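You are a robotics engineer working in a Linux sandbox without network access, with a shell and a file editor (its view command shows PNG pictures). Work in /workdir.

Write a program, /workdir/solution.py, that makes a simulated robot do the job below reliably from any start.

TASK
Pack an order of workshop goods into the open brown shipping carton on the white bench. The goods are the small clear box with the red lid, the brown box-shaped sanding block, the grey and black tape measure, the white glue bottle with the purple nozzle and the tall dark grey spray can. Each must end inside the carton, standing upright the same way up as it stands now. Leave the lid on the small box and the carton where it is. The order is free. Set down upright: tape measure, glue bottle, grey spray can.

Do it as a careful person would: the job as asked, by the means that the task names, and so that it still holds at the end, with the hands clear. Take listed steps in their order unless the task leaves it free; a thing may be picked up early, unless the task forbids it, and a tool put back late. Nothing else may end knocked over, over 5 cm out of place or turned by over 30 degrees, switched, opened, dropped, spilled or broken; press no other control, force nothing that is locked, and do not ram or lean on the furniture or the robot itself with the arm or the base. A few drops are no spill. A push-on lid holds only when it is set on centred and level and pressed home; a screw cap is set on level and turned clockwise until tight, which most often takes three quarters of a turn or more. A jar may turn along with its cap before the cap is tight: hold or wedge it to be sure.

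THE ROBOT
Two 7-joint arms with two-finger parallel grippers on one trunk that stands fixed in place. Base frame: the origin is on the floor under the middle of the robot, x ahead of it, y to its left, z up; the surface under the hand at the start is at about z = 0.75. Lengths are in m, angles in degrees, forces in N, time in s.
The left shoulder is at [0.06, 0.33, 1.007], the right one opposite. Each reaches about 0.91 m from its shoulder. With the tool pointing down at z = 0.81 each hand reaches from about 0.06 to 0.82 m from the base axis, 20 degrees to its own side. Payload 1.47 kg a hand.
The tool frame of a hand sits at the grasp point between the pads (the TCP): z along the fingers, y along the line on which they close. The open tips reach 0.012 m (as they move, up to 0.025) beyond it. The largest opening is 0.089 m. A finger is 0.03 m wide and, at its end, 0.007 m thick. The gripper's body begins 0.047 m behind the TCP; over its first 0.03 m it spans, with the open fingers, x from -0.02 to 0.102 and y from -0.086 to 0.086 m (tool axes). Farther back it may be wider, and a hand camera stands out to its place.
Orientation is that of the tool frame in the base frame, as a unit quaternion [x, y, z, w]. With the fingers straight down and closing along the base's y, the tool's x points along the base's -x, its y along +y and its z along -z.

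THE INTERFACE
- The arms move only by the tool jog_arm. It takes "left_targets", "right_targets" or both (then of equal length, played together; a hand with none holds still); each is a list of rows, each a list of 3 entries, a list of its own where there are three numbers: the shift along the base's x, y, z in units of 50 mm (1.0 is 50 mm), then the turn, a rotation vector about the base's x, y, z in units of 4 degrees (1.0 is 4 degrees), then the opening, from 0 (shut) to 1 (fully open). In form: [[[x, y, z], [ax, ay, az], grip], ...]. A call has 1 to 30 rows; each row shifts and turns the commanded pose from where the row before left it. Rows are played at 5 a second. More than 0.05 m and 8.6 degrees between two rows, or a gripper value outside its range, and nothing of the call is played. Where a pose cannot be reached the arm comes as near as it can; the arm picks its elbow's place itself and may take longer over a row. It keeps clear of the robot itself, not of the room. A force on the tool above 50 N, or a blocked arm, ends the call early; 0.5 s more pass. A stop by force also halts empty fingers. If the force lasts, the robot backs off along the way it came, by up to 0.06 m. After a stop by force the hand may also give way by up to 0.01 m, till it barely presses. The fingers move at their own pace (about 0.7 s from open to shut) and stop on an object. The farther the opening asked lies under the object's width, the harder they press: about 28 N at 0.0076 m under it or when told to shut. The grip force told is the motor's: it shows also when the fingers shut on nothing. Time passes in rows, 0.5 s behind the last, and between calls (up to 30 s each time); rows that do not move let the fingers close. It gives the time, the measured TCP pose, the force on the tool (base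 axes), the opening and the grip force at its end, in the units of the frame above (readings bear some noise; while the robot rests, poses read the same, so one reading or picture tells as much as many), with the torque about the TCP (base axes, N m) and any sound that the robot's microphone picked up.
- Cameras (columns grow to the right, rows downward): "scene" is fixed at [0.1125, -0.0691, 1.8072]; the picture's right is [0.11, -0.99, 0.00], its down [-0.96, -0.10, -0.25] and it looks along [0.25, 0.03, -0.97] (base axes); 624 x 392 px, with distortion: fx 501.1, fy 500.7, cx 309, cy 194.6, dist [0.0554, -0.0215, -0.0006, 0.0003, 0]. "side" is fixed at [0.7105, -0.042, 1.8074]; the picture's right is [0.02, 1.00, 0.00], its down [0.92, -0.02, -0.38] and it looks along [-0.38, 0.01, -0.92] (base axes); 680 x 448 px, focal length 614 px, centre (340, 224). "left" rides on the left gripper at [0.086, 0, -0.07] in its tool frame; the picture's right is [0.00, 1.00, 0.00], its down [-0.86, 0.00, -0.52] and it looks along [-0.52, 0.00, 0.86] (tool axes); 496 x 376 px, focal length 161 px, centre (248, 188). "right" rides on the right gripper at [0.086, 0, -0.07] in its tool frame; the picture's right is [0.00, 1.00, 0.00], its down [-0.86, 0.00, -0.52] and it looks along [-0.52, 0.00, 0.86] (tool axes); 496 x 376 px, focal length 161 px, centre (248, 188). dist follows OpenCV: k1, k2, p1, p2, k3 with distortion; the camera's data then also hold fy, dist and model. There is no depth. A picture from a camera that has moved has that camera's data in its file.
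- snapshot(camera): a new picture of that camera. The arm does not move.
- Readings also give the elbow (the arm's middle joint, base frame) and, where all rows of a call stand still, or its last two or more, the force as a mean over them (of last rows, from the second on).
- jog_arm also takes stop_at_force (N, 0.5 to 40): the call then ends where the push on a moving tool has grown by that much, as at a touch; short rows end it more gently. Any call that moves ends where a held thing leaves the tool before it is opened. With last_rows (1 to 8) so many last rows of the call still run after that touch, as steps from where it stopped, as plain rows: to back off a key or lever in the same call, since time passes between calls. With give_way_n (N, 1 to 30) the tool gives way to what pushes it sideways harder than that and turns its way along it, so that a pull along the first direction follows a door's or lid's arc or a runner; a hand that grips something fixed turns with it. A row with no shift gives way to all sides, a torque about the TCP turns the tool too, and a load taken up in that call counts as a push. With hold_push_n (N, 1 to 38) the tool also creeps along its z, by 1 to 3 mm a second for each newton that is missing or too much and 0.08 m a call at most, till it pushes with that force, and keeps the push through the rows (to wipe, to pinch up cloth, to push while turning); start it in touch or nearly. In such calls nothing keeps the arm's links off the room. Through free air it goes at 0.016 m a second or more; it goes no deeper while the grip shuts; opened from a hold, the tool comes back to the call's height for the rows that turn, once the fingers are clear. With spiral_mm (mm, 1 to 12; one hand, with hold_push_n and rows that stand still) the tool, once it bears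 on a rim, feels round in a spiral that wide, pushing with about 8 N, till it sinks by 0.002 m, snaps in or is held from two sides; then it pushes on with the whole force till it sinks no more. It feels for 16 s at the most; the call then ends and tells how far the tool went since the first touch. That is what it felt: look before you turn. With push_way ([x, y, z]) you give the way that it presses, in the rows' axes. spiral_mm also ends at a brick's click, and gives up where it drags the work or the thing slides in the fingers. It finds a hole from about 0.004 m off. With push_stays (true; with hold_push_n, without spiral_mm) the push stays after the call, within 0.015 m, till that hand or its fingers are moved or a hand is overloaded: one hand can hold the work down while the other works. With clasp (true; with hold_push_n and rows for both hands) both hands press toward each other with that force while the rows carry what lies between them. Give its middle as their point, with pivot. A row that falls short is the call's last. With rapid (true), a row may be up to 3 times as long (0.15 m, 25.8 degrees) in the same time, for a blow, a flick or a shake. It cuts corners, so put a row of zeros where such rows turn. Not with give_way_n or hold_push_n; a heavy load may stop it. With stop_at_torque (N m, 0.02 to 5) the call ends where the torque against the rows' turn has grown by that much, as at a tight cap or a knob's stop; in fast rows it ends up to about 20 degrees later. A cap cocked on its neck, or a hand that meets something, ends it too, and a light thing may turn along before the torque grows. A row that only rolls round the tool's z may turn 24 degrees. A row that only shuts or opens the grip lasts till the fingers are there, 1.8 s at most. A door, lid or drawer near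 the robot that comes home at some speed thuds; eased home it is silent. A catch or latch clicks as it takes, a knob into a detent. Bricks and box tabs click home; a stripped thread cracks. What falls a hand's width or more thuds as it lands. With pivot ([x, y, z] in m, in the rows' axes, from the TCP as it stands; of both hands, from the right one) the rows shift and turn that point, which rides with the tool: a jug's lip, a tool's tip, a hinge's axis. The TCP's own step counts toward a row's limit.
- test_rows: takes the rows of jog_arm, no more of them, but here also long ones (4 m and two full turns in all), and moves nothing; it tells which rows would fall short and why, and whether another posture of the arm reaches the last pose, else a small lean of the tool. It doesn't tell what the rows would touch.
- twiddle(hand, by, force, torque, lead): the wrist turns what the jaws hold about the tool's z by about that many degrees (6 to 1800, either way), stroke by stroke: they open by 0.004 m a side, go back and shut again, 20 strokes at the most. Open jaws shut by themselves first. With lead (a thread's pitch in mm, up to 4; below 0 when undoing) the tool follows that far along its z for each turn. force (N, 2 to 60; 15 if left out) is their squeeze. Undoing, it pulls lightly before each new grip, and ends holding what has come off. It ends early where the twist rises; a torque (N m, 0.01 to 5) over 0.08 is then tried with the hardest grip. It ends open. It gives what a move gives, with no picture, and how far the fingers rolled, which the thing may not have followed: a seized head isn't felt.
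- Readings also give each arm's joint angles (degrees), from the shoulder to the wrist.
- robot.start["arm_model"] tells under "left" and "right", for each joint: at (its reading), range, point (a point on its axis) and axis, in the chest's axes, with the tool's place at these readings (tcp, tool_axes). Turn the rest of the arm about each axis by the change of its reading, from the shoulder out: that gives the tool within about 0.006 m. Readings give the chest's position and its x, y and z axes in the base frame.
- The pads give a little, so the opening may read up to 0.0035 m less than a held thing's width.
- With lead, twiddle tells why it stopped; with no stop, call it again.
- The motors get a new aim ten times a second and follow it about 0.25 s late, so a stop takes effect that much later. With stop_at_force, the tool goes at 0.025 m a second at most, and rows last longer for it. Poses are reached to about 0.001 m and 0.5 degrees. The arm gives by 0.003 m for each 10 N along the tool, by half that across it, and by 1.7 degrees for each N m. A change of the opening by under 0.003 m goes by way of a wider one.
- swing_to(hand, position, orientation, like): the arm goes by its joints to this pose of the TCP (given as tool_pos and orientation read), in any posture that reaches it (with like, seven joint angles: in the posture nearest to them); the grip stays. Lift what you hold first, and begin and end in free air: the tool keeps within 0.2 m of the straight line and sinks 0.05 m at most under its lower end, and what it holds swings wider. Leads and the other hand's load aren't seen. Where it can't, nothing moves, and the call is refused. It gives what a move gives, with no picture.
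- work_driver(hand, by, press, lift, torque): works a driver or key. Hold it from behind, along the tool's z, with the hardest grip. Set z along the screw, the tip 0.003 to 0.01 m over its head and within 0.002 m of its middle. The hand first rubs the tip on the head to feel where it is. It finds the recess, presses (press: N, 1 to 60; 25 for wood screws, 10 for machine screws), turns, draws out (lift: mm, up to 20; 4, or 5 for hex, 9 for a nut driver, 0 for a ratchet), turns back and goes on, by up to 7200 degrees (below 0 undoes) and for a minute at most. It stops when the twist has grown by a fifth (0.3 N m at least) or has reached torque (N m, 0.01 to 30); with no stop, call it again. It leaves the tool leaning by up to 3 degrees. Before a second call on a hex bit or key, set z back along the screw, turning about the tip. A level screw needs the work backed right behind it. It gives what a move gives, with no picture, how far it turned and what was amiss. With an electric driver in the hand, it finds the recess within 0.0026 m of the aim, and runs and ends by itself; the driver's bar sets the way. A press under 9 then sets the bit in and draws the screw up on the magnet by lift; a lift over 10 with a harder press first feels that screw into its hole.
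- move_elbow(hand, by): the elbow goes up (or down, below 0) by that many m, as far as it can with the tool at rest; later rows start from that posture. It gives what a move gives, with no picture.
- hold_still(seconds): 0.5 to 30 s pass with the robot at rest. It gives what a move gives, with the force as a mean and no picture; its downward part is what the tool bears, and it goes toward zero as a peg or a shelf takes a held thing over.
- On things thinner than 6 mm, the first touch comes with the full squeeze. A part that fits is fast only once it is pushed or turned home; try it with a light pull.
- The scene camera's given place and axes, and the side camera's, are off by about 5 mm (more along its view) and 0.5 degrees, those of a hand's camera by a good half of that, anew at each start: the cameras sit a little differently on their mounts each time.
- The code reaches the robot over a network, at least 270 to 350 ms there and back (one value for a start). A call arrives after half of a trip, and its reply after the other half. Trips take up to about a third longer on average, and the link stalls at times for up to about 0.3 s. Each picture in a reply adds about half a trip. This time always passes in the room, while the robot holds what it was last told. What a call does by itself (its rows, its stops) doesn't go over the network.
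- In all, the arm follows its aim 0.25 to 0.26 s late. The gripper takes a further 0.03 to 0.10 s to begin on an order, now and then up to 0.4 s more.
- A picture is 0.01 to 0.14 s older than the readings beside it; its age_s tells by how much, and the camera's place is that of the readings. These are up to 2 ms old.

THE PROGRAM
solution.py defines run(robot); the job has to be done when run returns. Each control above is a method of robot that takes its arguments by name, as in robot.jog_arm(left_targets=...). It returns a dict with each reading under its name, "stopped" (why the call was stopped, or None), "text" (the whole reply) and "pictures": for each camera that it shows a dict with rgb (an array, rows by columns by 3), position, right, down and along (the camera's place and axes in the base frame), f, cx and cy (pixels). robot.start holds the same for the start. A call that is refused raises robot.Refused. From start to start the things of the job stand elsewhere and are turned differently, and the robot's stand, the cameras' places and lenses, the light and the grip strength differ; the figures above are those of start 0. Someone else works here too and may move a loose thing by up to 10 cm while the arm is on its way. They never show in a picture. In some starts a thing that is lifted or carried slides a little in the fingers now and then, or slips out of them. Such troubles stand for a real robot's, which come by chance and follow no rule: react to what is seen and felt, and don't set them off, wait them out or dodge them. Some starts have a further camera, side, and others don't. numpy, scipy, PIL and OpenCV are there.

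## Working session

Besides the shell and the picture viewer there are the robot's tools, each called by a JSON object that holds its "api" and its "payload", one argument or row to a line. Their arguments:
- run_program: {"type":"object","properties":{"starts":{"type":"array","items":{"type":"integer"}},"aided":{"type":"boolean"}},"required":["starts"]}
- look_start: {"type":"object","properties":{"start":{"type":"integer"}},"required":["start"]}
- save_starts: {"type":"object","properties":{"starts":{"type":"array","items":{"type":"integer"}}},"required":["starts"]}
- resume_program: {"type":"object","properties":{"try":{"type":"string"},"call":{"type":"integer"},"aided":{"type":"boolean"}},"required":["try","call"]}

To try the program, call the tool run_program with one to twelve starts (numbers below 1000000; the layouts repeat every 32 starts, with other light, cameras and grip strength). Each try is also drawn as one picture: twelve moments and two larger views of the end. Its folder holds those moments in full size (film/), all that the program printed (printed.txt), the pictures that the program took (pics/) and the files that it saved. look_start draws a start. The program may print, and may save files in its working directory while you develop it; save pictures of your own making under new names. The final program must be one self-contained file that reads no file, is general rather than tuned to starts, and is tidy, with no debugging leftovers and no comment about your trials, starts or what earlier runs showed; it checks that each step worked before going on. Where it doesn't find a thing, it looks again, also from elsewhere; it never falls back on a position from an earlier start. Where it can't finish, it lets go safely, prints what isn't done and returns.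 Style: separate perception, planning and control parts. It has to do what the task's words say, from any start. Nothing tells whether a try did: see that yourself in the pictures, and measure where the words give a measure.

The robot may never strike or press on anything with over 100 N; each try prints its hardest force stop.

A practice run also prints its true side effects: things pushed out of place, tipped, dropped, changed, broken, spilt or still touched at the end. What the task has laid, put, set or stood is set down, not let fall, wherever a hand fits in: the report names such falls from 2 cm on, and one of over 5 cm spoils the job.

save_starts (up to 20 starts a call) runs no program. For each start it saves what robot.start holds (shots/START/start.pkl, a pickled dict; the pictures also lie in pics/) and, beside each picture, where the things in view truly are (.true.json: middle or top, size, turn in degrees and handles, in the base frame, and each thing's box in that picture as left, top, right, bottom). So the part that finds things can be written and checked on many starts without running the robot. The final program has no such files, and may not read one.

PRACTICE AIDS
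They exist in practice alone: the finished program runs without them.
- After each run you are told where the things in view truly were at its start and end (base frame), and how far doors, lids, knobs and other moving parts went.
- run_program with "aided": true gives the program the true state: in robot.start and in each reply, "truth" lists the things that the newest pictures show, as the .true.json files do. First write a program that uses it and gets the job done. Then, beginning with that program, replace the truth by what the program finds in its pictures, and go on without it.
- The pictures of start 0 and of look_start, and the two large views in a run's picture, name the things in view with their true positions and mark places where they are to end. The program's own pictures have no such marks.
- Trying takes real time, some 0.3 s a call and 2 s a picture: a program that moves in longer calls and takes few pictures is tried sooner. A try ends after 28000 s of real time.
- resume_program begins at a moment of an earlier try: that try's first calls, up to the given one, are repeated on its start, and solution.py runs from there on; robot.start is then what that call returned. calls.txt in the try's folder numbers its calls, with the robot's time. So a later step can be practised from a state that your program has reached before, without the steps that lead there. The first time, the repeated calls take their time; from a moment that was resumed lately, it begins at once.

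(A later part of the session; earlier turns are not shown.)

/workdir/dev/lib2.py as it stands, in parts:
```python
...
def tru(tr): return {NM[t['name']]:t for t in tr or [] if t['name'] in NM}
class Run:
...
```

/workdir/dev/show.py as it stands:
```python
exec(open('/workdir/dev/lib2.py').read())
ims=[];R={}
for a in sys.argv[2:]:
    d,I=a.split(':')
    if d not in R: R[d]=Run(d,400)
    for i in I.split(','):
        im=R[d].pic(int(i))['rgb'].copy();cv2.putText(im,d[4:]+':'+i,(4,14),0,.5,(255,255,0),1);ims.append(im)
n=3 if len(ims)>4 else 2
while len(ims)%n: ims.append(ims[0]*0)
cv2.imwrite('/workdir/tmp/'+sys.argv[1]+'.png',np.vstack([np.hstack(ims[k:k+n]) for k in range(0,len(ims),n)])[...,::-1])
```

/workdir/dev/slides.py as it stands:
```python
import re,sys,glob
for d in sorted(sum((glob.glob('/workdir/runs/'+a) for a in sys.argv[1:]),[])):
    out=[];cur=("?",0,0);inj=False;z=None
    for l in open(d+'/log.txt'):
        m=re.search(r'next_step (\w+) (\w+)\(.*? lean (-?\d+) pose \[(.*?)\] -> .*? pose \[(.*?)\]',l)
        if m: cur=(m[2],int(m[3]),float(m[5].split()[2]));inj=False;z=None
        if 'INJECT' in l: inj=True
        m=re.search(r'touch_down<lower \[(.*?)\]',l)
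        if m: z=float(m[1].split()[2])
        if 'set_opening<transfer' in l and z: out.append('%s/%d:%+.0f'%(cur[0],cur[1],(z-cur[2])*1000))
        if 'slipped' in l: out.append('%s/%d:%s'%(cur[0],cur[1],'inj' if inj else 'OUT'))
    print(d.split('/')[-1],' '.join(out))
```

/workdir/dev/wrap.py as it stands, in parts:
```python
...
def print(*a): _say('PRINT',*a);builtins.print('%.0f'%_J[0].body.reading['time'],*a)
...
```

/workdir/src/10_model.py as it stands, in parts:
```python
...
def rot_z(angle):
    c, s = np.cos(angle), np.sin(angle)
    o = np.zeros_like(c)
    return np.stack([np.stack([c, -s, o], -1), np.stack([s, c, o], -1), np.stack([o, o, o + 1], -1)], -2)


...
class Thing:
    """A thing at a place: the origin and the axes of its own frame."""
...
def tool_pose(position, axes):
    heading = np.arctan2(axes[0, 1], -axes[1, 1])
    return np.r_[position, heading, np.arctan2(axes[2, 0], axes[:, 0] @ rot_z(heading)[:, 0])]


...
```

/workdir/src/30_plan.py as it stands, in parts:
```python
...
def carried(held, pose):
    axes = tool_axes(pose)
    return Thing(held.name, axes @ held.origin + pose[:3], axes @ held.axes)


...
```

```bash
cd /workdir; cat > dev/lg.sh <<'EOF'
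#!/bin/bash
# lg.sh run from to
awk -v a=$2 -v b=$3 '$1>=a && $1<=b' /workdir/runs/$1/log.txt | grep -v "refit\|swi \|look_over\|swing_over\|travel<park\|_carton\|back_up" | sed 's/ cpu.*//; s/ elb 0//; s/stopped in row/STOP/; s/(right hand)://; s/(left hand)://; s/the force on the tool changed.*/force/; s/  */ /g' | cut -c1-${4:-200}
EOF
chmod +x dev/lg.sh; python3 dev/slides.py '018*'; dev/lg.sh 018_start17 255 370; echo; dev/lg.sh 018_start7 380 660 | grep -v "nearby \(box\|block\|tape\|glue\)"
```

```text
018_start10 box/0:+1 block/0:+2 tape/0:OUT tape/0:+6 glue/15:+7 can/0:+0
018_start12 box/0:+1 block/0:+0 tape/0:+0 glue/30:+1 can/0:-1
018_start13 box/0:+0 block/0:+1 tape/0:OUT tape/0:+8 glue/-35:+1 can/30:+0
018_start17 box/0:+2 block/0:+1 tape/0:+4 glue/30:OUT glue/30:OUT can/30:-1
018_start24 box/0:-1 block/0:+1 tape/-15:+3 glue/30:+0 can/30:+6
018_start25 box/0:+1 box/0:+0 block/0:+11 tape/0:OUT tape/0:OUT glue/45:OUT glue/30:+0 can/15:+2
018_start7 box/0:+0 block/0:+11 tape/0:+1 glue/45:+1 can/0:+36 can/60:OUT
256 pic 20 right transfer<take<pack
256 next_step right glue(0.468,0.355,131)[e 2,-2,9] room 25 lean 30 pose [0.468 0.355 0.904 1.246 0.524] -> right glue(0.792,-0.306,8)[e 326,-663,66] room 25 lean 30 pose [ 0.792 -0.306 0.91 5.376 0.5
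262 jog r travel<hover [0.432 0.297 1.159] [71. 30.] w 0.0637 F [-0.3, 1.0, -0.7] 
264 pic 21 right hover<close_on<transfer
264 nearby glue(0.466,0.359,121)[e 0,2,-1] q0.57 c0.8
264 jog r reach_down<close_on [0.466 0.361 0.981] [61. 30.] w 0.0637 F [-0.4, 1.0, -1.1] 
275 pic 22 right close_on<transfer<take
275 nearby glue(0.465,0.358,121)[e -1,1,-1] q0.57 c0.8
275 jog r reach_down<close_on [0.466 0.357 0.903] [62. 30.] w 0.0637 F [0.1, -0.3, 0.9] 
281 pic 23 right close_on<transfer<take
281 has_moved False glue(0.465,0.358,122)[e -1,1,0] q0.68 c0.7
281 jog r set_opening<close_on [0.466 0.357 0.903] [62. 30.] w 0.0289 F [0.1, 0.4, -0.6] 
283 jog r transfer<take [0.459 0.346 1.047] [62. 30.] w 0.0 F [0.1, 0.4, -2.2] STOP 8 the held thing left the tool; the comma
288 PRINT Looking again: the glue bottle slipped out of the fingers.
304 nearby box(0.795,-0.207,-7)[e 0,-1,-0] q0.65 c2.0
304 nearby block(0.645,-0.172,175)[e -0,5,2] q0.56 c2.0
304 nearby tape(0.650,-0.265,75)[e -1,1,-8] q0.55 c2.0
304 find glue(0.470,0.361,130)[e 1,2,3] q0.46 c2.4
304 nearby can(0.455,0.114,0)[e 0,1,0] q0.74 c2.5
304 next_step right glue(0.470,0.361,130)[e 1,2,3] room 25 lean 30 pose [0.47 0.361 0.904 1.229 0.524] -> right glue(0.793,-0.306,8)[e 324,-665,61] room 25 lean 30 pose [ 0.793 -0.306 0.91 5.378 0.524
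321 jog r travel<hover [0.429 0.301 1.159] [70. 30.] w 0.0641 F [0.1, -0.3, 0.4] 
324 pic 28 right hover<close_on<transfer
324 nearby glue(0.469,0.361,130)[e 0,2,3] q0.56 c0.8
324 jog r reach_down<close_on [0.469 0.36 0.979] [70. 30.] w 0.0641 F [0.8, -0.5, -0.2] 
334 pic 29 right close_on<transfer<take
334 nearby glue(0.468,0.361,127)[e -1,2,-0] q0.59 c0.8
334 jog r reach_down<close_on [0.469 0.362 0.904] [66. 30.] w 0.0641 F [-0.5, 0.5, -0.1] 
340 pic 30 right close_on<transfer<take
340 has_moved False glue(0.469,0.361,125)[e -0,2,-2] q0.67 c0.7
340 jog r set_opening<close_on [0.469 0.362 0.905] [66. 30.] w 0.0293 F [0.6, -0.3, -0.1] 
342 jog r transfer<take [0.453 0.327 1.104] [66. 31.] w 0.0 F [0.0, -0.8, 2.7] STOP 10 the held thing left the tool; the comm
347 PRINT Looking again: the glue bottle slipped out of the fingers.
365 nearby box(0.795,-0.208,-6)[e 0,-2,1] q0.65 c2.1
365 nearby block(0.641,-0.174,177)[e -4,3,4] q0.58 c2.0
365 nearby tape(0.650,-0.264,79)[e -1,2,-4] q0.55 c2.0
365 find glue not found
365 nearby can(0.455,0.114,0)[e 0,1,0] q0.68 c2.5

383 jog r travel<hover [0.464 0.037 1.187] [180. 0.] w 0.0843 F [0.1, -0.9, 0.4] 
385 pic 32 right hover<close_on<transfer
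385 nearby can(0.522,0.076,0)[e 21,5,0] q0.45 c0.8
385 jog r reach_down<close_on [0.521 0.076 1.008] [180. 0.] w 0.0843 F [0.1, -0.7, 0.0] 
395 pic 33 right close_on<transfer<take
395 nearby can(0.507,0.070,0)[e 6,-1,0] q0.35 c0.8
399 PRINT Looking again: the spray can is at another place now.
399 next_step right can(0.507,0.070,0)[e 6,-1,0] room 25 lean 0 pose [0.507 0.07 0.932 3.142 0. ] -> right can(0.634,-0.343,86)[e 133,-414,0] room 20 lean 0 pose [ 0.634 -0.343 0.938 4.638 0. ]
402 jog r travel<hover [0.467 0.034 1.187] [-180. -0.] w 0.0843 F [-0.7, -0.6, -0.1] 
403 pic 34 right hover<close_on<transfer
403 nearby can(0.521,0.077,0)[e 20,6,0] q0.45 c0.8
403 jog r reach_down<close_on [0.522 0.078 1.008] [180. -0.] w 0.0847 F [0.2, -1.3, -0.3] 
413 pic 35 right close_on<transfer<take
413 nearby can(0.504,0.071,0)[e 3,-0,0] q0.40 c0.8
417 PRINT Looking again: the spray can is at another place now.
417 next_step right can(0.504,0.071,0)[e 3,-0,0] room 25 lean 0 pose [0.504 0.071 0.932 3.142 0. ] -> right can(0.634,-0.343,86)[e 133,-414,0] room 20 lean 0 pose [ 0.634 -0.343 0.938 4.638 0. ]
420 jog r travel<hover [0.465 0.036 1.187] [180. -0.] w 0.0847 F [-0.1, 0.0, 0.8] 
421 pic 36 right hover<close_on<transfer
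421 nearby can(0.520,0.076,0)[e 19,5,0] q0.42 c0.8
421 jog r reach_down<close_on [0.52 0.077 1.009] [180. 0.] w 0.0842 F [-0.1, -0.5, 0.7] elb 1 
432 pic 37 right close_on<transfer<take
432 nearby can(0.506,0.071,0)[e 5,-0,0] q0.38 c0.8
436 PRINT Looking again: the spray can is at another place now.
436 next_step right can(0.506,0.071,0)[e 5,-0,0] room 25 lean 0 pose [0.506 0.071 0.932 3.142 0. ] -> right can(0.634,-0.343,86)[e 133,-414,0] room 20 lean 0 pose [ 0.634 -0.343 0.938 4.638 0. ]
438 jog r travel<hover [0.466 0.035 1.187] [180. -0.] w 0.0848 F [-0.8, -0.3, -0.8] 
439 pic 38 right hover<close_on<transfer
439 nearby can(0.517,0.076,0)[e 16,5,0] q0.45 c0.8
439 jog r reach_down<close_on [0.517 0.076 1.008] [180. 0.] w 0.0844 F [0.1, -0.8, -0.9] 
450 pic 39 right close_on<transfer<take
450 nearby can(0.506,0.071,0)[e 5,-0,0] q0.38 c0.8
450 jog r reach_down<close_on [0.507 0.07 0.933] [180. -0.] w 0.0849 F [-0.1, -0.3, 0.2] 
455 pic 40 right close_on<transfer<take
455 has_moved False can(0.506,0.071,0)[e 5,-0,0] q0.57 c0.8
455 jog r set_opening<close_on [0.507 0.07 0.933] [180. -0.] w 0.0522 F [-0.2, 1.0, 0.0] 
457 jog r transfer<take [0.468 0.035 1.186] [180. -0.] w 0.0522 F [0.4, -1.0, -2.5] 
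461 jog r travel<set_down [ 0.537 -0.154 1.188] [43. -0.] w 0.0522 F [0.1, 0.3, -3.6] elb 1 
468 jog r travel<set_down [ 0.605 -0.342 1.187] [-94. 0.] w 0.0516 F [0.1, 0.2, -3.0] elb 3 
475 pic 41 right check_place<set_down<transfer
475 jog r touch_down<lower [ 0.634 -0.341 1.067] [-94. 0.] w 0.0435 F [0.3, -0.5, -3.3] elb 5 STOP 17 force
484 jog r travel<set_down [ 0.606 -0.342 1.188] [43. -0.] w 0.0435 F [-0.8, 0.8, -3.5] elb 1 
491 jog r travel<set_down [ 0.606 -0.342 1.189] [86. -0.] w 0.0435 F [-0.2, 1.2, -3.4] elb 1 
494 pic 42 right check_place<set_down<transfer
494 jog r touch_down<lower [ 0.633 -0.342 0.968] [86. 0.] w 0.0435 F [-0.7, -0.2, -1.2] elb 2 STOP 29 force
508 jog r travel<set_down [ 0.512 -0.303 1.188] [-4. -0.] w 0.0435 F [0.6, -0.1, -2.1] 
514 pic 43 right check_place<set_down<transfer
514 jog r touch_down<lower [ 0.513 -0.302 0.968] [-4. 0.] w 0.0435 F [-0.4, 0.9, -1.6] STOP 28 force
528 jog r travel<set_down [ 0.607 -0.32 1.19 ] [-35. -0.] w 0.0435 F [0.7, 0.0, -2.5] elb 1 
530 pic 44 right check_place<set_down<transfer
530 jog r touch_down<lower [ 0.62 -0.321 0.974] [-34. 0.] w 0.0435 F [1.2, -0.4, -3.7] elb 2 STOP 27 force
544 jog r travel<set_down [ 0.516 -0.091 1.189] [104. 0.] w 0.0435 F [0.6, -1.7, -2.5] elb 1 
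551 jog r travel<set_down [0.465 0.035 1.188] [-180. -0.] w 0.0435 F [0.5, 0.4, -2.9] elb 2 
555 jog r touch_down<lower [0.508 0.071 0.974] [-180. 0.] w 0.0435 F [-0.1, 0.0, -2.9] elb 3 STOP 28 force
566 jog r set_opening<transfer [0.508 0.071 0.974] [-180. 0.] w 0.0672 F [-0.5, -0.7, -0.3] elb 3 
571 pic 45 right transfer<take<pack
571 PRINT Looking again: the spray can is not seen standing where it was put.
592 find can(0.424,0.071,-88,lying)[e 1,3,0 tilt90] q0.51 c2.9
592 next_step left can(0.424,0.071,-88,lying)[e 1,3,0 tilt90] room 25 lean 60 pose [ 0.406 0.07 0.78 -3.104 -0.524] -> left can(0.350,0.000,-80)[e -73,-68,0 tilt90] room 25 lean 60 pose [0.354 0.001 0
612 jog l travel<hover [0.407 0.073 1.036] [-178. -30.] w 0.0849 F [0.5, 0.5, 0.4] 
613 pic 50 left hover<close_on<transfer
613 nearby can(0.422,0.067,-88,lying)[e -1,-1,0 tilt90] q0.65 c0.5
613 jog l reach_down<close_on [0.405 0.064 0.855] [-178. -30.] w 0.0849 F [0.0, -1.3, -0.5] 
623 pic 51 left close_on<transfer<take
623 nearby can(0.422,0.068,-88,lying)[e -1,-0,0 tilt90] q0.66 c0.7
623 jog l reach_down<close_on [0.404 0.067 0.782] [-178. -30.] w 0.0849 F [-0.1, -0.1, 0.1] 
628 pic 52 left close_on<transfer<take
628 has_moved False can(0.422,0.067,-88,lying)[e -1,-1,0 tilt90] q0.66 c0.4
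628 jog l set_opening<close_on [0.404 0.067 0.782] [-178. -30.] w 0.0509 F [-0.5, 0.4, 0.1] 
630 jog l transfer<take [0.404 0.067 1.035] [-178. -30.] w 0.0509 F [1.0, 0.6, -2.3] elb 1 
634 jog l travel<set_down [0.372 0.004 1.13 ] [-170. 60.] w 0.0509 F [-0.5, -0.7, -3.0] elb 1 
639 pic 53 left check_place<set_down<transfer
639 jog l touch_down<lower [0.371 0.004 1.056] [-170. 60.] w 0.0001 F [0.1, 0.1, 1.2] elb 1 STOP 11 the held thing left the tool; the comma
646 PRINT Looking again: the spray can slipped out of the fingers.
```

```bash
cd /workdir; cat > dev/theld.py <<'EOF'
exec(open('/workdir/dev/lib2.py').read())
def helds(pat):
  for d in sorted(sum((glob.glob('/workdir/runs/'+p) for p in pat),[])):
    R=Run(d.split('/')[-1],400)
    for i,e in enumerate(R.L):
        if e['held'] and e['held'][0] in tru(e['truth']):
            h=e['cam'];r=e['reading'];pose=tool_pose(np.array(r[h+'_tool_pos']),Rotation.from_quat(r[h+'_orientation']).as_matrix())
            yield R,i,pose,Thing(*e['held']),tru(e['truth'])[e['held'][0]]
if __name__=='__main__':
  last=None
  for R,i,pose,held,t in helds(['01[68]*']):
    th=carried(held,pose);e=(np.array(t['centre'])-th.middle)@rot_z(pose[3])*1000
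    if R.name!=last: print('\n'+R.name[:3]+R.name[9:],end=' ');last=R.name
    print('%d:%s/%.0f(%.0f,%.0f,%.0f t%d)'%(i,held.name,np.degrees(pose[4]),*e,t['tilt']),end=' ')
EOF
python3 dev/theld.py; echo; python3 dev/show.py a 018_start7:41,42,44,45,53 018_start17:30
```

```text
01610 23:block/30(-0,0,-0 t0) 28:tape/-0(-0,0,-6 t0) 74:glue/70(3,0,-0 t5) 79:glue/30(-1,0,-1 t1) 
01620 9:box/0(1,-1,-5 t1) 14:block/15(-3,-0,-0 t0) 33:can/30(-1,-1,-3 t1) 41:tape/-45(-2,0,3 t1) 46:tape/-0(0,-0,0 t0) 
01625 9:box/-0(-2,-0,-5 t1) 14:box/0(-1,1,-4 t0) 21:block/0(1,0,-16 t0) 35:tape/30(1,0,-13 t105) 77:can/15(-1,-1,0 t0) 
0166 9:box/0(1,-1,-5 t0) 18:block/0(-3,-2,-4 t6) 36:tape/0(-1,0,-0 t0) 41:glue/0(0,-2,-1 t1) 46:glue/15(-3,0,0 t0) 
0167 9:box/0(-1,-0,-4 t1) 21:block/0(-1,-0,-19 t1) 45:tape/65(-1,-0,-3 t1) 50:tape/-0(1,-0,-1 t1) 55:glue/30(-1,-1,-3 t0) 67:can/30(2,-0,-1 t1) 
0168 16:box/0(2,-1,-4 t1) 21:block/15(-3,-0,-8 t4) 26:block/0(-1,-3,-0 t1) 31:tape/15(1,-0,0 t1) 32:tape/15(2,0,1 t0) 42:glue/30(-0,-0,-3 t1) 47:can/15(1,0,-6 t0) 
01810 9:box/-0(-1,-0,-5 t0) 14:block/0(-2,-0,-0 t2) 26:tape/0(0,0,-3 t4) 31:glue/15(-1,-0,-7 t1) 36:can/-0(0,-0,-0 t1) 
01812 9:box/-0(1,-1,-5 t0) 14:block/-0(2,0,1 t0) 19:tape/0(0,-0,-1 t1) 27:glue/30(-1,-0,-1 t1) 32:can/-0(0,0,1 t0) 
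01813 9:box/0(-1,-0,-5 t0) 14:block/-0(0,-1,-2 t0) 27:tape/0(-3,0,-8 t2) 32:glue/-35(-4,-1,-1 t1) 37:can/30(-2,1,0 t0) 
01817 9:box/-0(-1,1,-6 t0) 14:block/0(0,-0,-1 t0) 19:tape/-0(-1,-1,-0 t0) 60:can/30(-2,-0,1 t0) 
01824 9:box/1(2,-0,-2 t1) 14:block/0(4,0,-1 t0) 19:tape/-15(2,1,-1 t4) 25:glue/30(-1,0,0 t1) 30:can/30(-1,0,-7 t0) 
01825 9:box/-0(-1,0,-5 t1) 14:box/0(-2,-1,-3 t0) 21:block/-0(1,0,-11 t0) 62:glue/30(-1,-0,1 t1) 67:can/15(-0,-1,1 t1) 
0187 15:box/0(-1,-0,-4 t0) 20:block/-0(-2,0,-11 t1) 25:tape/-0(1,0,-1 t1) 30:glue/45(-2,0,-1 t1) 41:can/0(6,-0,-4 t0) 42:can/-0(5,1,-30 t0) 43:can/-0(5,0,-30 t0) 44:can/-0(6,-0,-36 t0) 53:can/60(2,-0,-3 t0) 
```

View /workdir/tmp/a.png

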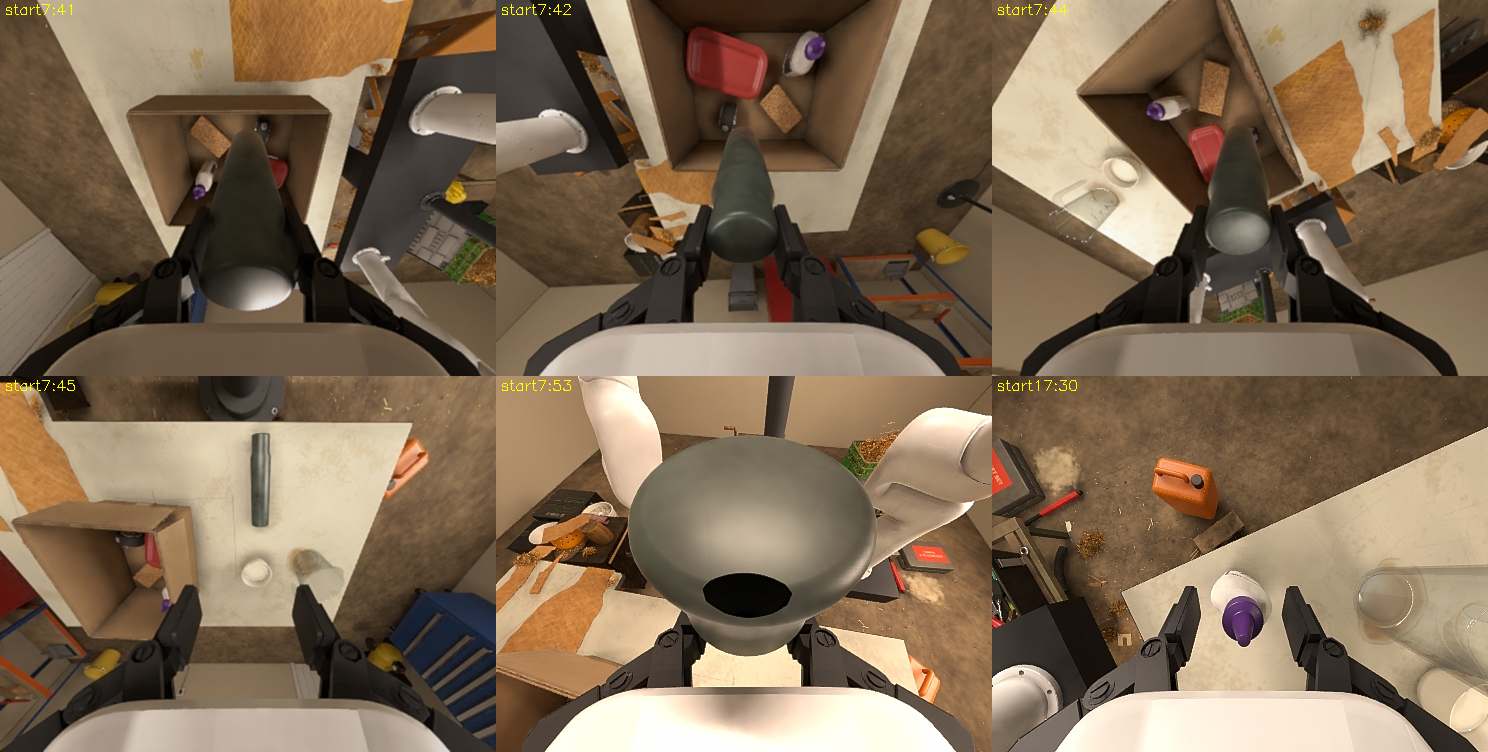

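```bash
cd /workdir && wc -l src/*.py && cat src/10_model.py
```

```text
  326 src/10_model.py
  567 src/20_perception.py
  380 src/30_plan.py
   92 src/40_control.py
  334 src/50_job.py
 1699 total
"""Pack five workshop goods upright into the open carton.

Parts: models (things and robot), perception (shapes fitted to pictures), planning (grips, places
and paths with clearance), control (guarded motions) and the job that ties them together.
Lengths are in m and angles in radians, all in the robot's base frame.
"""
from contextlib import suppress
from dataclasses import dataclass, replace
from itertools import product

import cv2
import numpy as np
from scipy.spatial.transform import Rotation

# ======================================================================================
# Models
# ======================================================================================

BENCH_Z = 0.75
HANDS = ("left", "right")
MAX_OPENING = 0.089
UP = np.array([0.0, 0.0, 1.0])


def rot_z(angle):
    c, s = np.cos(angle), np.sin(angle)
    o = np.zeros_like(c)
    return np.stack([np.stack([c, -s, o], -1), np.stack([s, c, o], -1), np.stack([o, o, o + 1], -1)], -2)


def rot_y(angle):
    c, s = np.cos(angle), np.sin(angle)
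    o = np.zeros_like(c)
    return np.stack([np.stack([c, o, s], -1), np.stack([o, o + 1, o], -1), np.stack([-s, o, c], -1)], -2)


def unit(v):
    return v / np.maximum(np.linalg.norm(v, axis=-1, keepdims=True), 1e-9)


def dot(a, b):
    return (a * b).sum(-1)


def wrap(angle, period=2 * np.pi):
    return (angle + period / 2) % period - period / 2


def ring(half_x, half_y, radius, z, per_corner=4):
    """Points round a level rectangle with rounded corners."""
    points = []
    for k, (sx, sy) in enumerate([(1, 1), (-1, 1), (-1, -1), (1, -1)]):
        for a in np.linspace(k * np.pi / 2, (k + 1) * np.pi / 2, per_corner):
            points.append([sx * (half_x - radius) + radius * np.cos(a),
                           sy * (half_y - radius) + radius * np.sin(a), z])
    return np.array(points)


@dataclass(frozen=True)
class Prism:
    """An upright prism with rounded edges in a thing's own frame (origin: the middle of its foot)."""
    half_x: float
    half_y: float
    radius: float
    bottom: float
    top: float

    def side_distance(self, p):
        qx = np.abs(p[..., 0]) - (self.half_x - self.radius)
        qy = np.abs(p[..., 1]) - (self.half_y - self.radius)
        return np.hypot(np.maximum(qx, 0), np.maximum(qy, 0)) + np.minimum(np.maximum(qx, qy), 0) - self.radius

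    def capped(self, side, p):
        cap = np.maximum(p[..., 2] - self.top, self.bottom - p[..., 2])
        return np.hypot(np.maximum(side, 0), np.maximum(cap, 0)) + np.minimum(np.maximum(side, cap), 0)

    def distance(self, p):
        return self.capped(self.side_distance(p), p)

    def balls(self, size=0.008):
        """Balls (x, y, z, radius) that line the prism's sides and, if it is broad, the middle of its foot."""
        size = min(size, self.half_y, (self.top - self.bottom) / 2)
        levels = np.linspace(self.bottom + size, self.top - size, int((self.top - self.bottom) / 0.05) + 2)
        outline = ring(self.half_x - size, self.half_y - size, max(self.radius - size, 0), 0, 3)
        outline = np.unique(np.vstack([outline, (outline + np.roll(outline, 1, 0))[::3] / 2]).round(4), axis=0)
        keel = [[x, 0, levels[0], size] for x in np.linspace(-0.6, 0.6, 4) * self.half_x if self.half_y > 0.03]
        return np.array([[x, y, z, size] for z in levels for x, y, _ in outline] + keel)


class CartonWalls(Prism):
    """The walls round a carton's inside; the flaps hang down outside and flare."""

    def distance(self, p):
        inside = self.side_distance(p)
        flare = np.clip(0.007 + 0.17 * (self.top - p[..., 2]), 0.007, 0.027)
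        flaps = replace(self, bottom=self.top - 0.125).capped(np.maximum(-inside, inside - flare), p)
        return np.minimum(self.capped(np.maximum(-inside, inside - 0.007), p), flaps)


@dataclass(frozen=True)
class Grip:
    """How the hand holds a thing, in that thing's own frame."""
    point: tuple       # the TCP
    heading: float     # where the tool's x (the camera's side) points, seen from above
    lean: float        # how far the fingers lean from straight down toward that heading
    width: float       # what lies between the pads
    opening: float     # the opening on the way there
    push: tuple = (0.0, 0.0, 0.0)  # how far the closing fingers shift the thing
    askew: float = 0.0             # how far they turn it
    cost: float = 0.0              # how much clearance a plainer grip is worth


@dataclass(frozen=True, eq=False)
class Kind:
    label: str
    solids: tuple        # what it fills
    parts: tuple = ()    # what it looks like: (colour, corners of a convex piece)
    grips: tuple = ()    # for when it stands upright
    falls: tuple = ()    # the turns (degrees about its x and y) after which it can lie
    righting: tuple = () # grips for when it lies
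    symmetry: float = np.pi  # the turn after which it looks the same when upright

    @property
    def height(self):
        return max(s.top for s in self.solids)

    def balls(self):
        return np.vstack([s.balls() for s in self.solids])


def loft(*rings):
    return np.vstack([ring(*r, per_corner=6) for r in rings])


def grips(z, width, opening, headings, leans, shifts=(0,), skews=(0,), stand_off=0.0, cost=0.0):
    """Grips from above; leaning fingers stop stand_off short of the thing's middle."""
    return tuple(Grip((shift - stand_off * np.sign(lean) * np.cos(heading), 0.0, z), heading, np.radians(lean),
                      width, opening, askew=np.radians(skew),
                      cost=cost + 0.00005 * abs(lean) + 0.25 * abs(shift) + 0.0004 * abs(skew))
                 for skew in skews for shift in shifts for lean in leans for heading in np.radians(headings))


def righting_grips(z, width, opening, leans, stand_off):
    """Grips from the side with fingers that close along the thing's x, stand_off short of its middle."""
    return tuple(Grip((0.0, -side * way * stand_off, z), side * np.pi / 2, way * np.radians(lean), width, opening,
                      cost=0.0001 * abs(lean - 55)) for side in (1, -1) for way in (1, -1) for lean in leans)


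# The box's lid is wider than the hand opens, so it is held by the latch tab at one of its ends:
# the closing fingers slide along the lid's corners until they lie on the tab's two edges.
TAB_GRIPS = tuple(Grip((end * 0.088, 0.0, 0.06), heading, 0.0, 0.05, MAX_OPENING, (-end * 0.005, 0.0, 0.0))
                  for end in (1, -1) for heading in (0.0, np.pi))
TAPE_CASE = np.array(
    [[0.034 * np.cos(a), y, 0.032 + 0.034 * np.sin(a)] for a in np.linspace(0, np.pi, 11) for y in (-0.013, 0.013)]
    + [[0.025 * np.cos(a), y, 0.036 + 0.025 * np.sin(a)] for a in np.arange(8) * np.pi / 4 for y in (-0.017, 0.017)]
    + [[x, y, 0.001] for x in (-0.034, 0.034) for y in (-0.014, 0.014)])
ALL_ROUND = range(0, 360, 15)
EITHER_FACE = ((90, 0), (-90, 0))

KINDS = {
    "box": Kind("small box with the red lid", (Prism(0.085, 0.049, 0.03, 0, 0.068),),
                (("red", loft((0.085, 0.049, 0.03, 0.052), (0.0845, 0.0485, 0.03, 0.067), (0.085, 0.02, 0.002, 0.045))),), TAB_GRIPS),
    "block": Kind("sanding block", (Prism(0.055, 0.031, 0.003, 0, 0.03),),
                  (("cork", loft((0.0535, 0.03, 0.001, 0.002), (0.053, 0.0295, 0.001, 0.028))),),
                  grips(0.027, 0.062, MAX_OPENING, (0, 180), (0, 15), (0, -0.025, 0.025), (0, -12, 12))
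                  + grips(0.029, 0.062, MAX_OPENING, (0, 180), (-30, 30, 45), (0, -0.035, 0.035))),
    "tape": Kind("tape measure", (Prism(0.036, 0.016, 0.004, 0, 0.067),), (("black", TAPE_CASE),),
                 grips(0.048, 0.032, 0.06, (0, 180), (0, 15, 30), (0, -0.015, 0.015), (0, -20, 20))
                 + grips(0.045, 0.032, 0.06, (0, 180), (-30, 45), (0, -0.015, 0.015))
                 + grips(0.036, 0.071, MAX_OPENING, (90, 270), (0, 15, -15, 30, -30), cost=0.008),
                 EITHER_FACE[:1], righting_grips(0.036, 0.071, MAX_OPENING, (45, 55, 65), 0.012)),
    "glue": Kind("glue bottle", (Prism(0.033, 0.021, 0.016, 0, 0.118), Prism(0.015, 0.015, 0.015, 0.118, 0.175)),
                 (("white", loft((0.033, 0.021, 0.018, 0), (0.033, 0.021, 0.018, 0.093), (0.011, 0.011, 0.011, 0.134))),
                  ("purple", loft((0.0145, 0.0145, 0.0145, 0.134), (0.0145, 0.0145, 0.0145, 0.149))),
                  ("purple", loft((0.007, 0.007, 0.007, 0.149), (0.004, 0.004, 0.004, 0.175)))),
                 grips(0.1, 0.042, 0.08, (0, 180), (30, 45, -35), skews=(0, -15, 15), stand_off=0.012, cost=-0.01)
                 + grips(0.15, 0.03, 0.064, ALL_ROUND, (0,)) + grips(0.154, 0.03, 0.064, ALL_ROUND, (15, 30)),
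                 EITHER_FACE[:1], righting_grips(0.08, 0.065, MAX_OPENING, (60, 70, 80, 90), 0.008)),
    "can": Kind("spray can", (Prism(0.026, 0.026, 0.026, 0, 0.215),),
                (("green", loft((0.025, 0.025, 0.025, 0.001), (0.025, 0.025, 0.025, 0.172))),
                 ("green", loft((0.0215, 0.0215, 0.0215, 0.172), (0.0215, 0.0215, 0.0215, 0.213)))),
                grips(0.182, 0.052, 0.085, ALL_ROUND, (0, 15, 30)),
                EITHER_FACE[:1], righting_grips(0.125, 0.052, 0.085, (60, 70, 80, 90), 0.004), symmetry=0.0),
    "jug": Kind("clear jug", (Prism(0.055, 0.055, 0.055, 0, 0.07), Prism(0.062, 0.062, 0.062, 0.07, 0.146)),
                (("clear", loft((0.051, 0.051, 0.051, 0), (0.059, 0.059, 0.059, 0.145))),)),
    "dish": Kind("white dish", (Prism(0.053, 0.053, 0.053, 0, 0.051),),
                 (("white", loft((0.04, 0.04, 0.04, 0.02))), ("white", loft((0.054, 0.054, 0.054, 0.05))))),
    "carton": Kind("carton", (CartonWalls(0.161, 0.121, 0.0, 0, 0.22),)),
}
GOODS = ("box", "block", "tape", "glue", "can")  # low things first: the hand then passes over them
VESSELS = ("jug", "dish")  # these stay on the bench and are only in the way
CARTON_FLOOR = 0.006


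@dataclass(frozen=True, eq=False)
class Thing:
    """A thing at a place: the origin and the axes of its own frame."""
    name: str
    origin: np.ndarray
    axes: np.ndarray

    @property
    def kind(self):
        return KINDS[self.name]

    @property
    def yaw(self):
        return np.arctan2(self.axes[1, 0], self.axes[0, 0])

    @property
    def middle(self):
        return self.to_world(UP * self.kind.height / 2)

    @property
    def upright(self):
        return self.axes[2, 2] > 0.97

    def to_world(self, points):
        return np.asarray(points) @ self.axes.T + self.origin

    def to_own(self, points):
        return (points - self.origin) @ self.axes

    def balls(self):
        balls = self.kind.balls()
        return np.c_[self.to_world(balls[:, :3]), balls[:, 3]]

    def distance(self, points):
        own = self.to_own(points)
        return np.min([s.distance(own) for s in self.kind.solids], axis=0)


def standing(name, x, y, z, yaw):
    return Thing(name, np.array([x, y, z], float), rot_z(yaw))


def lies_in(carton, points):
    return carton.kind.solids[0].side_distance(carton.to_own(points)) < 0


# A tool pose is an array (x, y, z, heading, lean): the fingers always close on a level line.

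def tool_axes(poses):
    poses = np.asarray(poses)
    return rot_z(poses[..., 3]) @ rot_y(-poses[..., 4]) @ np.diag([1.0, -1.0, -1.0])


def tool_pose(position, axes):
    heading = np.arctan2(axes[0, 1], -axes[1, 1])
    return np.r_[position, heading, np.arctan2(axes[2, 0], axes[:, 0] @ rot_z(heading)[:, 0])]


def finger_reach(opening):
    """How far the fingertips stand beyond the TCP; they swing on an arc."""
    return np.sqrt(0.055 ** 2 - (opening / 2 - 0.009) ** 2) - 0.03


def hand_balls(opening):
    """Balls (x, y, z, radius) that cover the gripper and its camera, in the tool frame."""
    tip, half = finger_reach(opening), opening / 2
    balls = [[0.091, 0, -0.083, 0.022], [0.062, 0, -0.107, 0.01], [0, 0, -0.07, 0.027],
             [0, 0, -0.17, 0.04], [0, 0, -0.21, 0.04], [0, 0, -0.25, 0.04]]
    balls += [[-0.046 * np.cos(a), 0.046 * np.sin(a), z, 0.014]
              for a in np.radians([-60, -30, 0, 30, 60]) for z in (-0.094, -0.125, -0.16)]
    for s in (1, -1):
        knuckle = np.array([0, s * (half + 0.006), tip - 0.047, 0.013])
        joint = np.array([0, s * (0.04 + 0.38 * opening), tip - 0.076, 0.013])
        balls += [knuckle, (knuckle + joint) / 2, joint, [0, s * 0.026, -0.07, 0.027], [0, s * 0.02, -0.1, 0.033],
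                  [0, s * 0.012, -0.135, 0.038], [0, s * 0.047, -0.163, 0.012]]
        for x in (-1, 1):
            balls += [[x * 0.011, s * (half + 0.004), tip - 0.004, 0.004],
                      [x * 0.009, s * (half + 0.006), tip - 0.022, 0.006], [x * 0.017, s * 0.043, -0.055, 0.009]]
    return np.array(balls)


class ArmModel:
    """Kinematics of one arm with its elbow upright over the line from shoulder to wrist."""

    def __init__(self, start, hand):
        model = start["arm_model"][hand]
        chest_axes, chest = np.array(start["chest axes"]), np.array(start["chest position"])
        self.points = np.array(model["point"] + [model["tcp"]]) @ chest_axes + chest
        self.joint_axes = unit(np.array(model["axis"]) @ chest_axes)
        self.read_at = np.radians(model["at"])
        self.limits = np.radians(model["range"])
        self.sign = np.sign(self.joint_axes[0, 2])
        straight = self.joint_points(np.zeros(7))
        self.shoulder = straight[1]
        self.upper, self.fore, self.hand = np.diff(straight[[1, 3, 5, 7]], axis=0)[:, [0, 2]]
        self.span = np.hypot(*self.upper) + np.hypot(*self.fore)

    def joint_points(self, joints):
        """A point on each joint's axis, and the TCP."""
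        points, axes = self.points.copy(), self.joint_axes.copy()
        for i, turn in enumerate(joints - self.read_at):
            rotation = Rotation.from_rotvec(axes[i] * turn)
            points[i:] = rotation.apply(points[i:] - points[i]) + points[i]
            axes[i:] = rotation.apply(axes[i:])
        return points

    def solve(self, poses):
        """For tool poses: the joint angles, the wrist's place and the forearm's direction."""
        axes = tool_axes(poses)
        x, z = axes[..., 0], axes[..., 2]
        behind = poses[..., :3] - self.hand[1] * z - self.shoulder
        a, b = np.hypot(*self.upper), np.hypot(*self.fore)
        forearm = unit(behind * [1, 1, 0])
        for _ in range(5):
            outward = unit(forearm - dot(forearm, z)[..., None] * z)
            wrist = behind + self.hand[0] * outward
            reach = np.clip(np.linalg.norm(wrist, axis=-1), 0.1, self.span - 1e-6)
            azimuth = np.arctan2(wrist[..., 1], wrist[..., 0])
            slope = np.arctan2(np.hypot(wrist[..., 0], wrist[..., 1]), wrist[..., 2])
            pitch = slope - np.arccos((a * a + reach ** 2 - b * b) / (2 * a * reach)) - np.arctan2(*self.upper)
            fore_pitch = slope + np.arccos((b * b + reach ** 2 - a * a) / (2 * b * reach)) - np.arctan2(*self.fore)
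            frame = rot_z(azimuth) @ rot_y(fore_pitch)
            forearm = frame[..., 2]
        joints = np.stack([self.sign * azimuth, pitch, 0 * pitch, fore_pitch - pitch,
                           self.sign * np.arctan2(dot(z, frame[..., 1]), dot(z, frame[..., 0])),
                           np.arccos(np.clip(dot(z, forearm), -1, 1)),
                           self.sign * np.arctan2(dot(x, np.cross(z, outward)), dot(x, outward))], -1)
        return joints, wrist + self.shoulder, forearm

    def elbow_error(self, joints, pose):
        """How far the elbow is, at these joint angles, from where this model has it at the pose."""
        return np.linalg.norm(self.joint_points(joints)[3] - self.joint_points(self.solve(pose)[0])[3])
```

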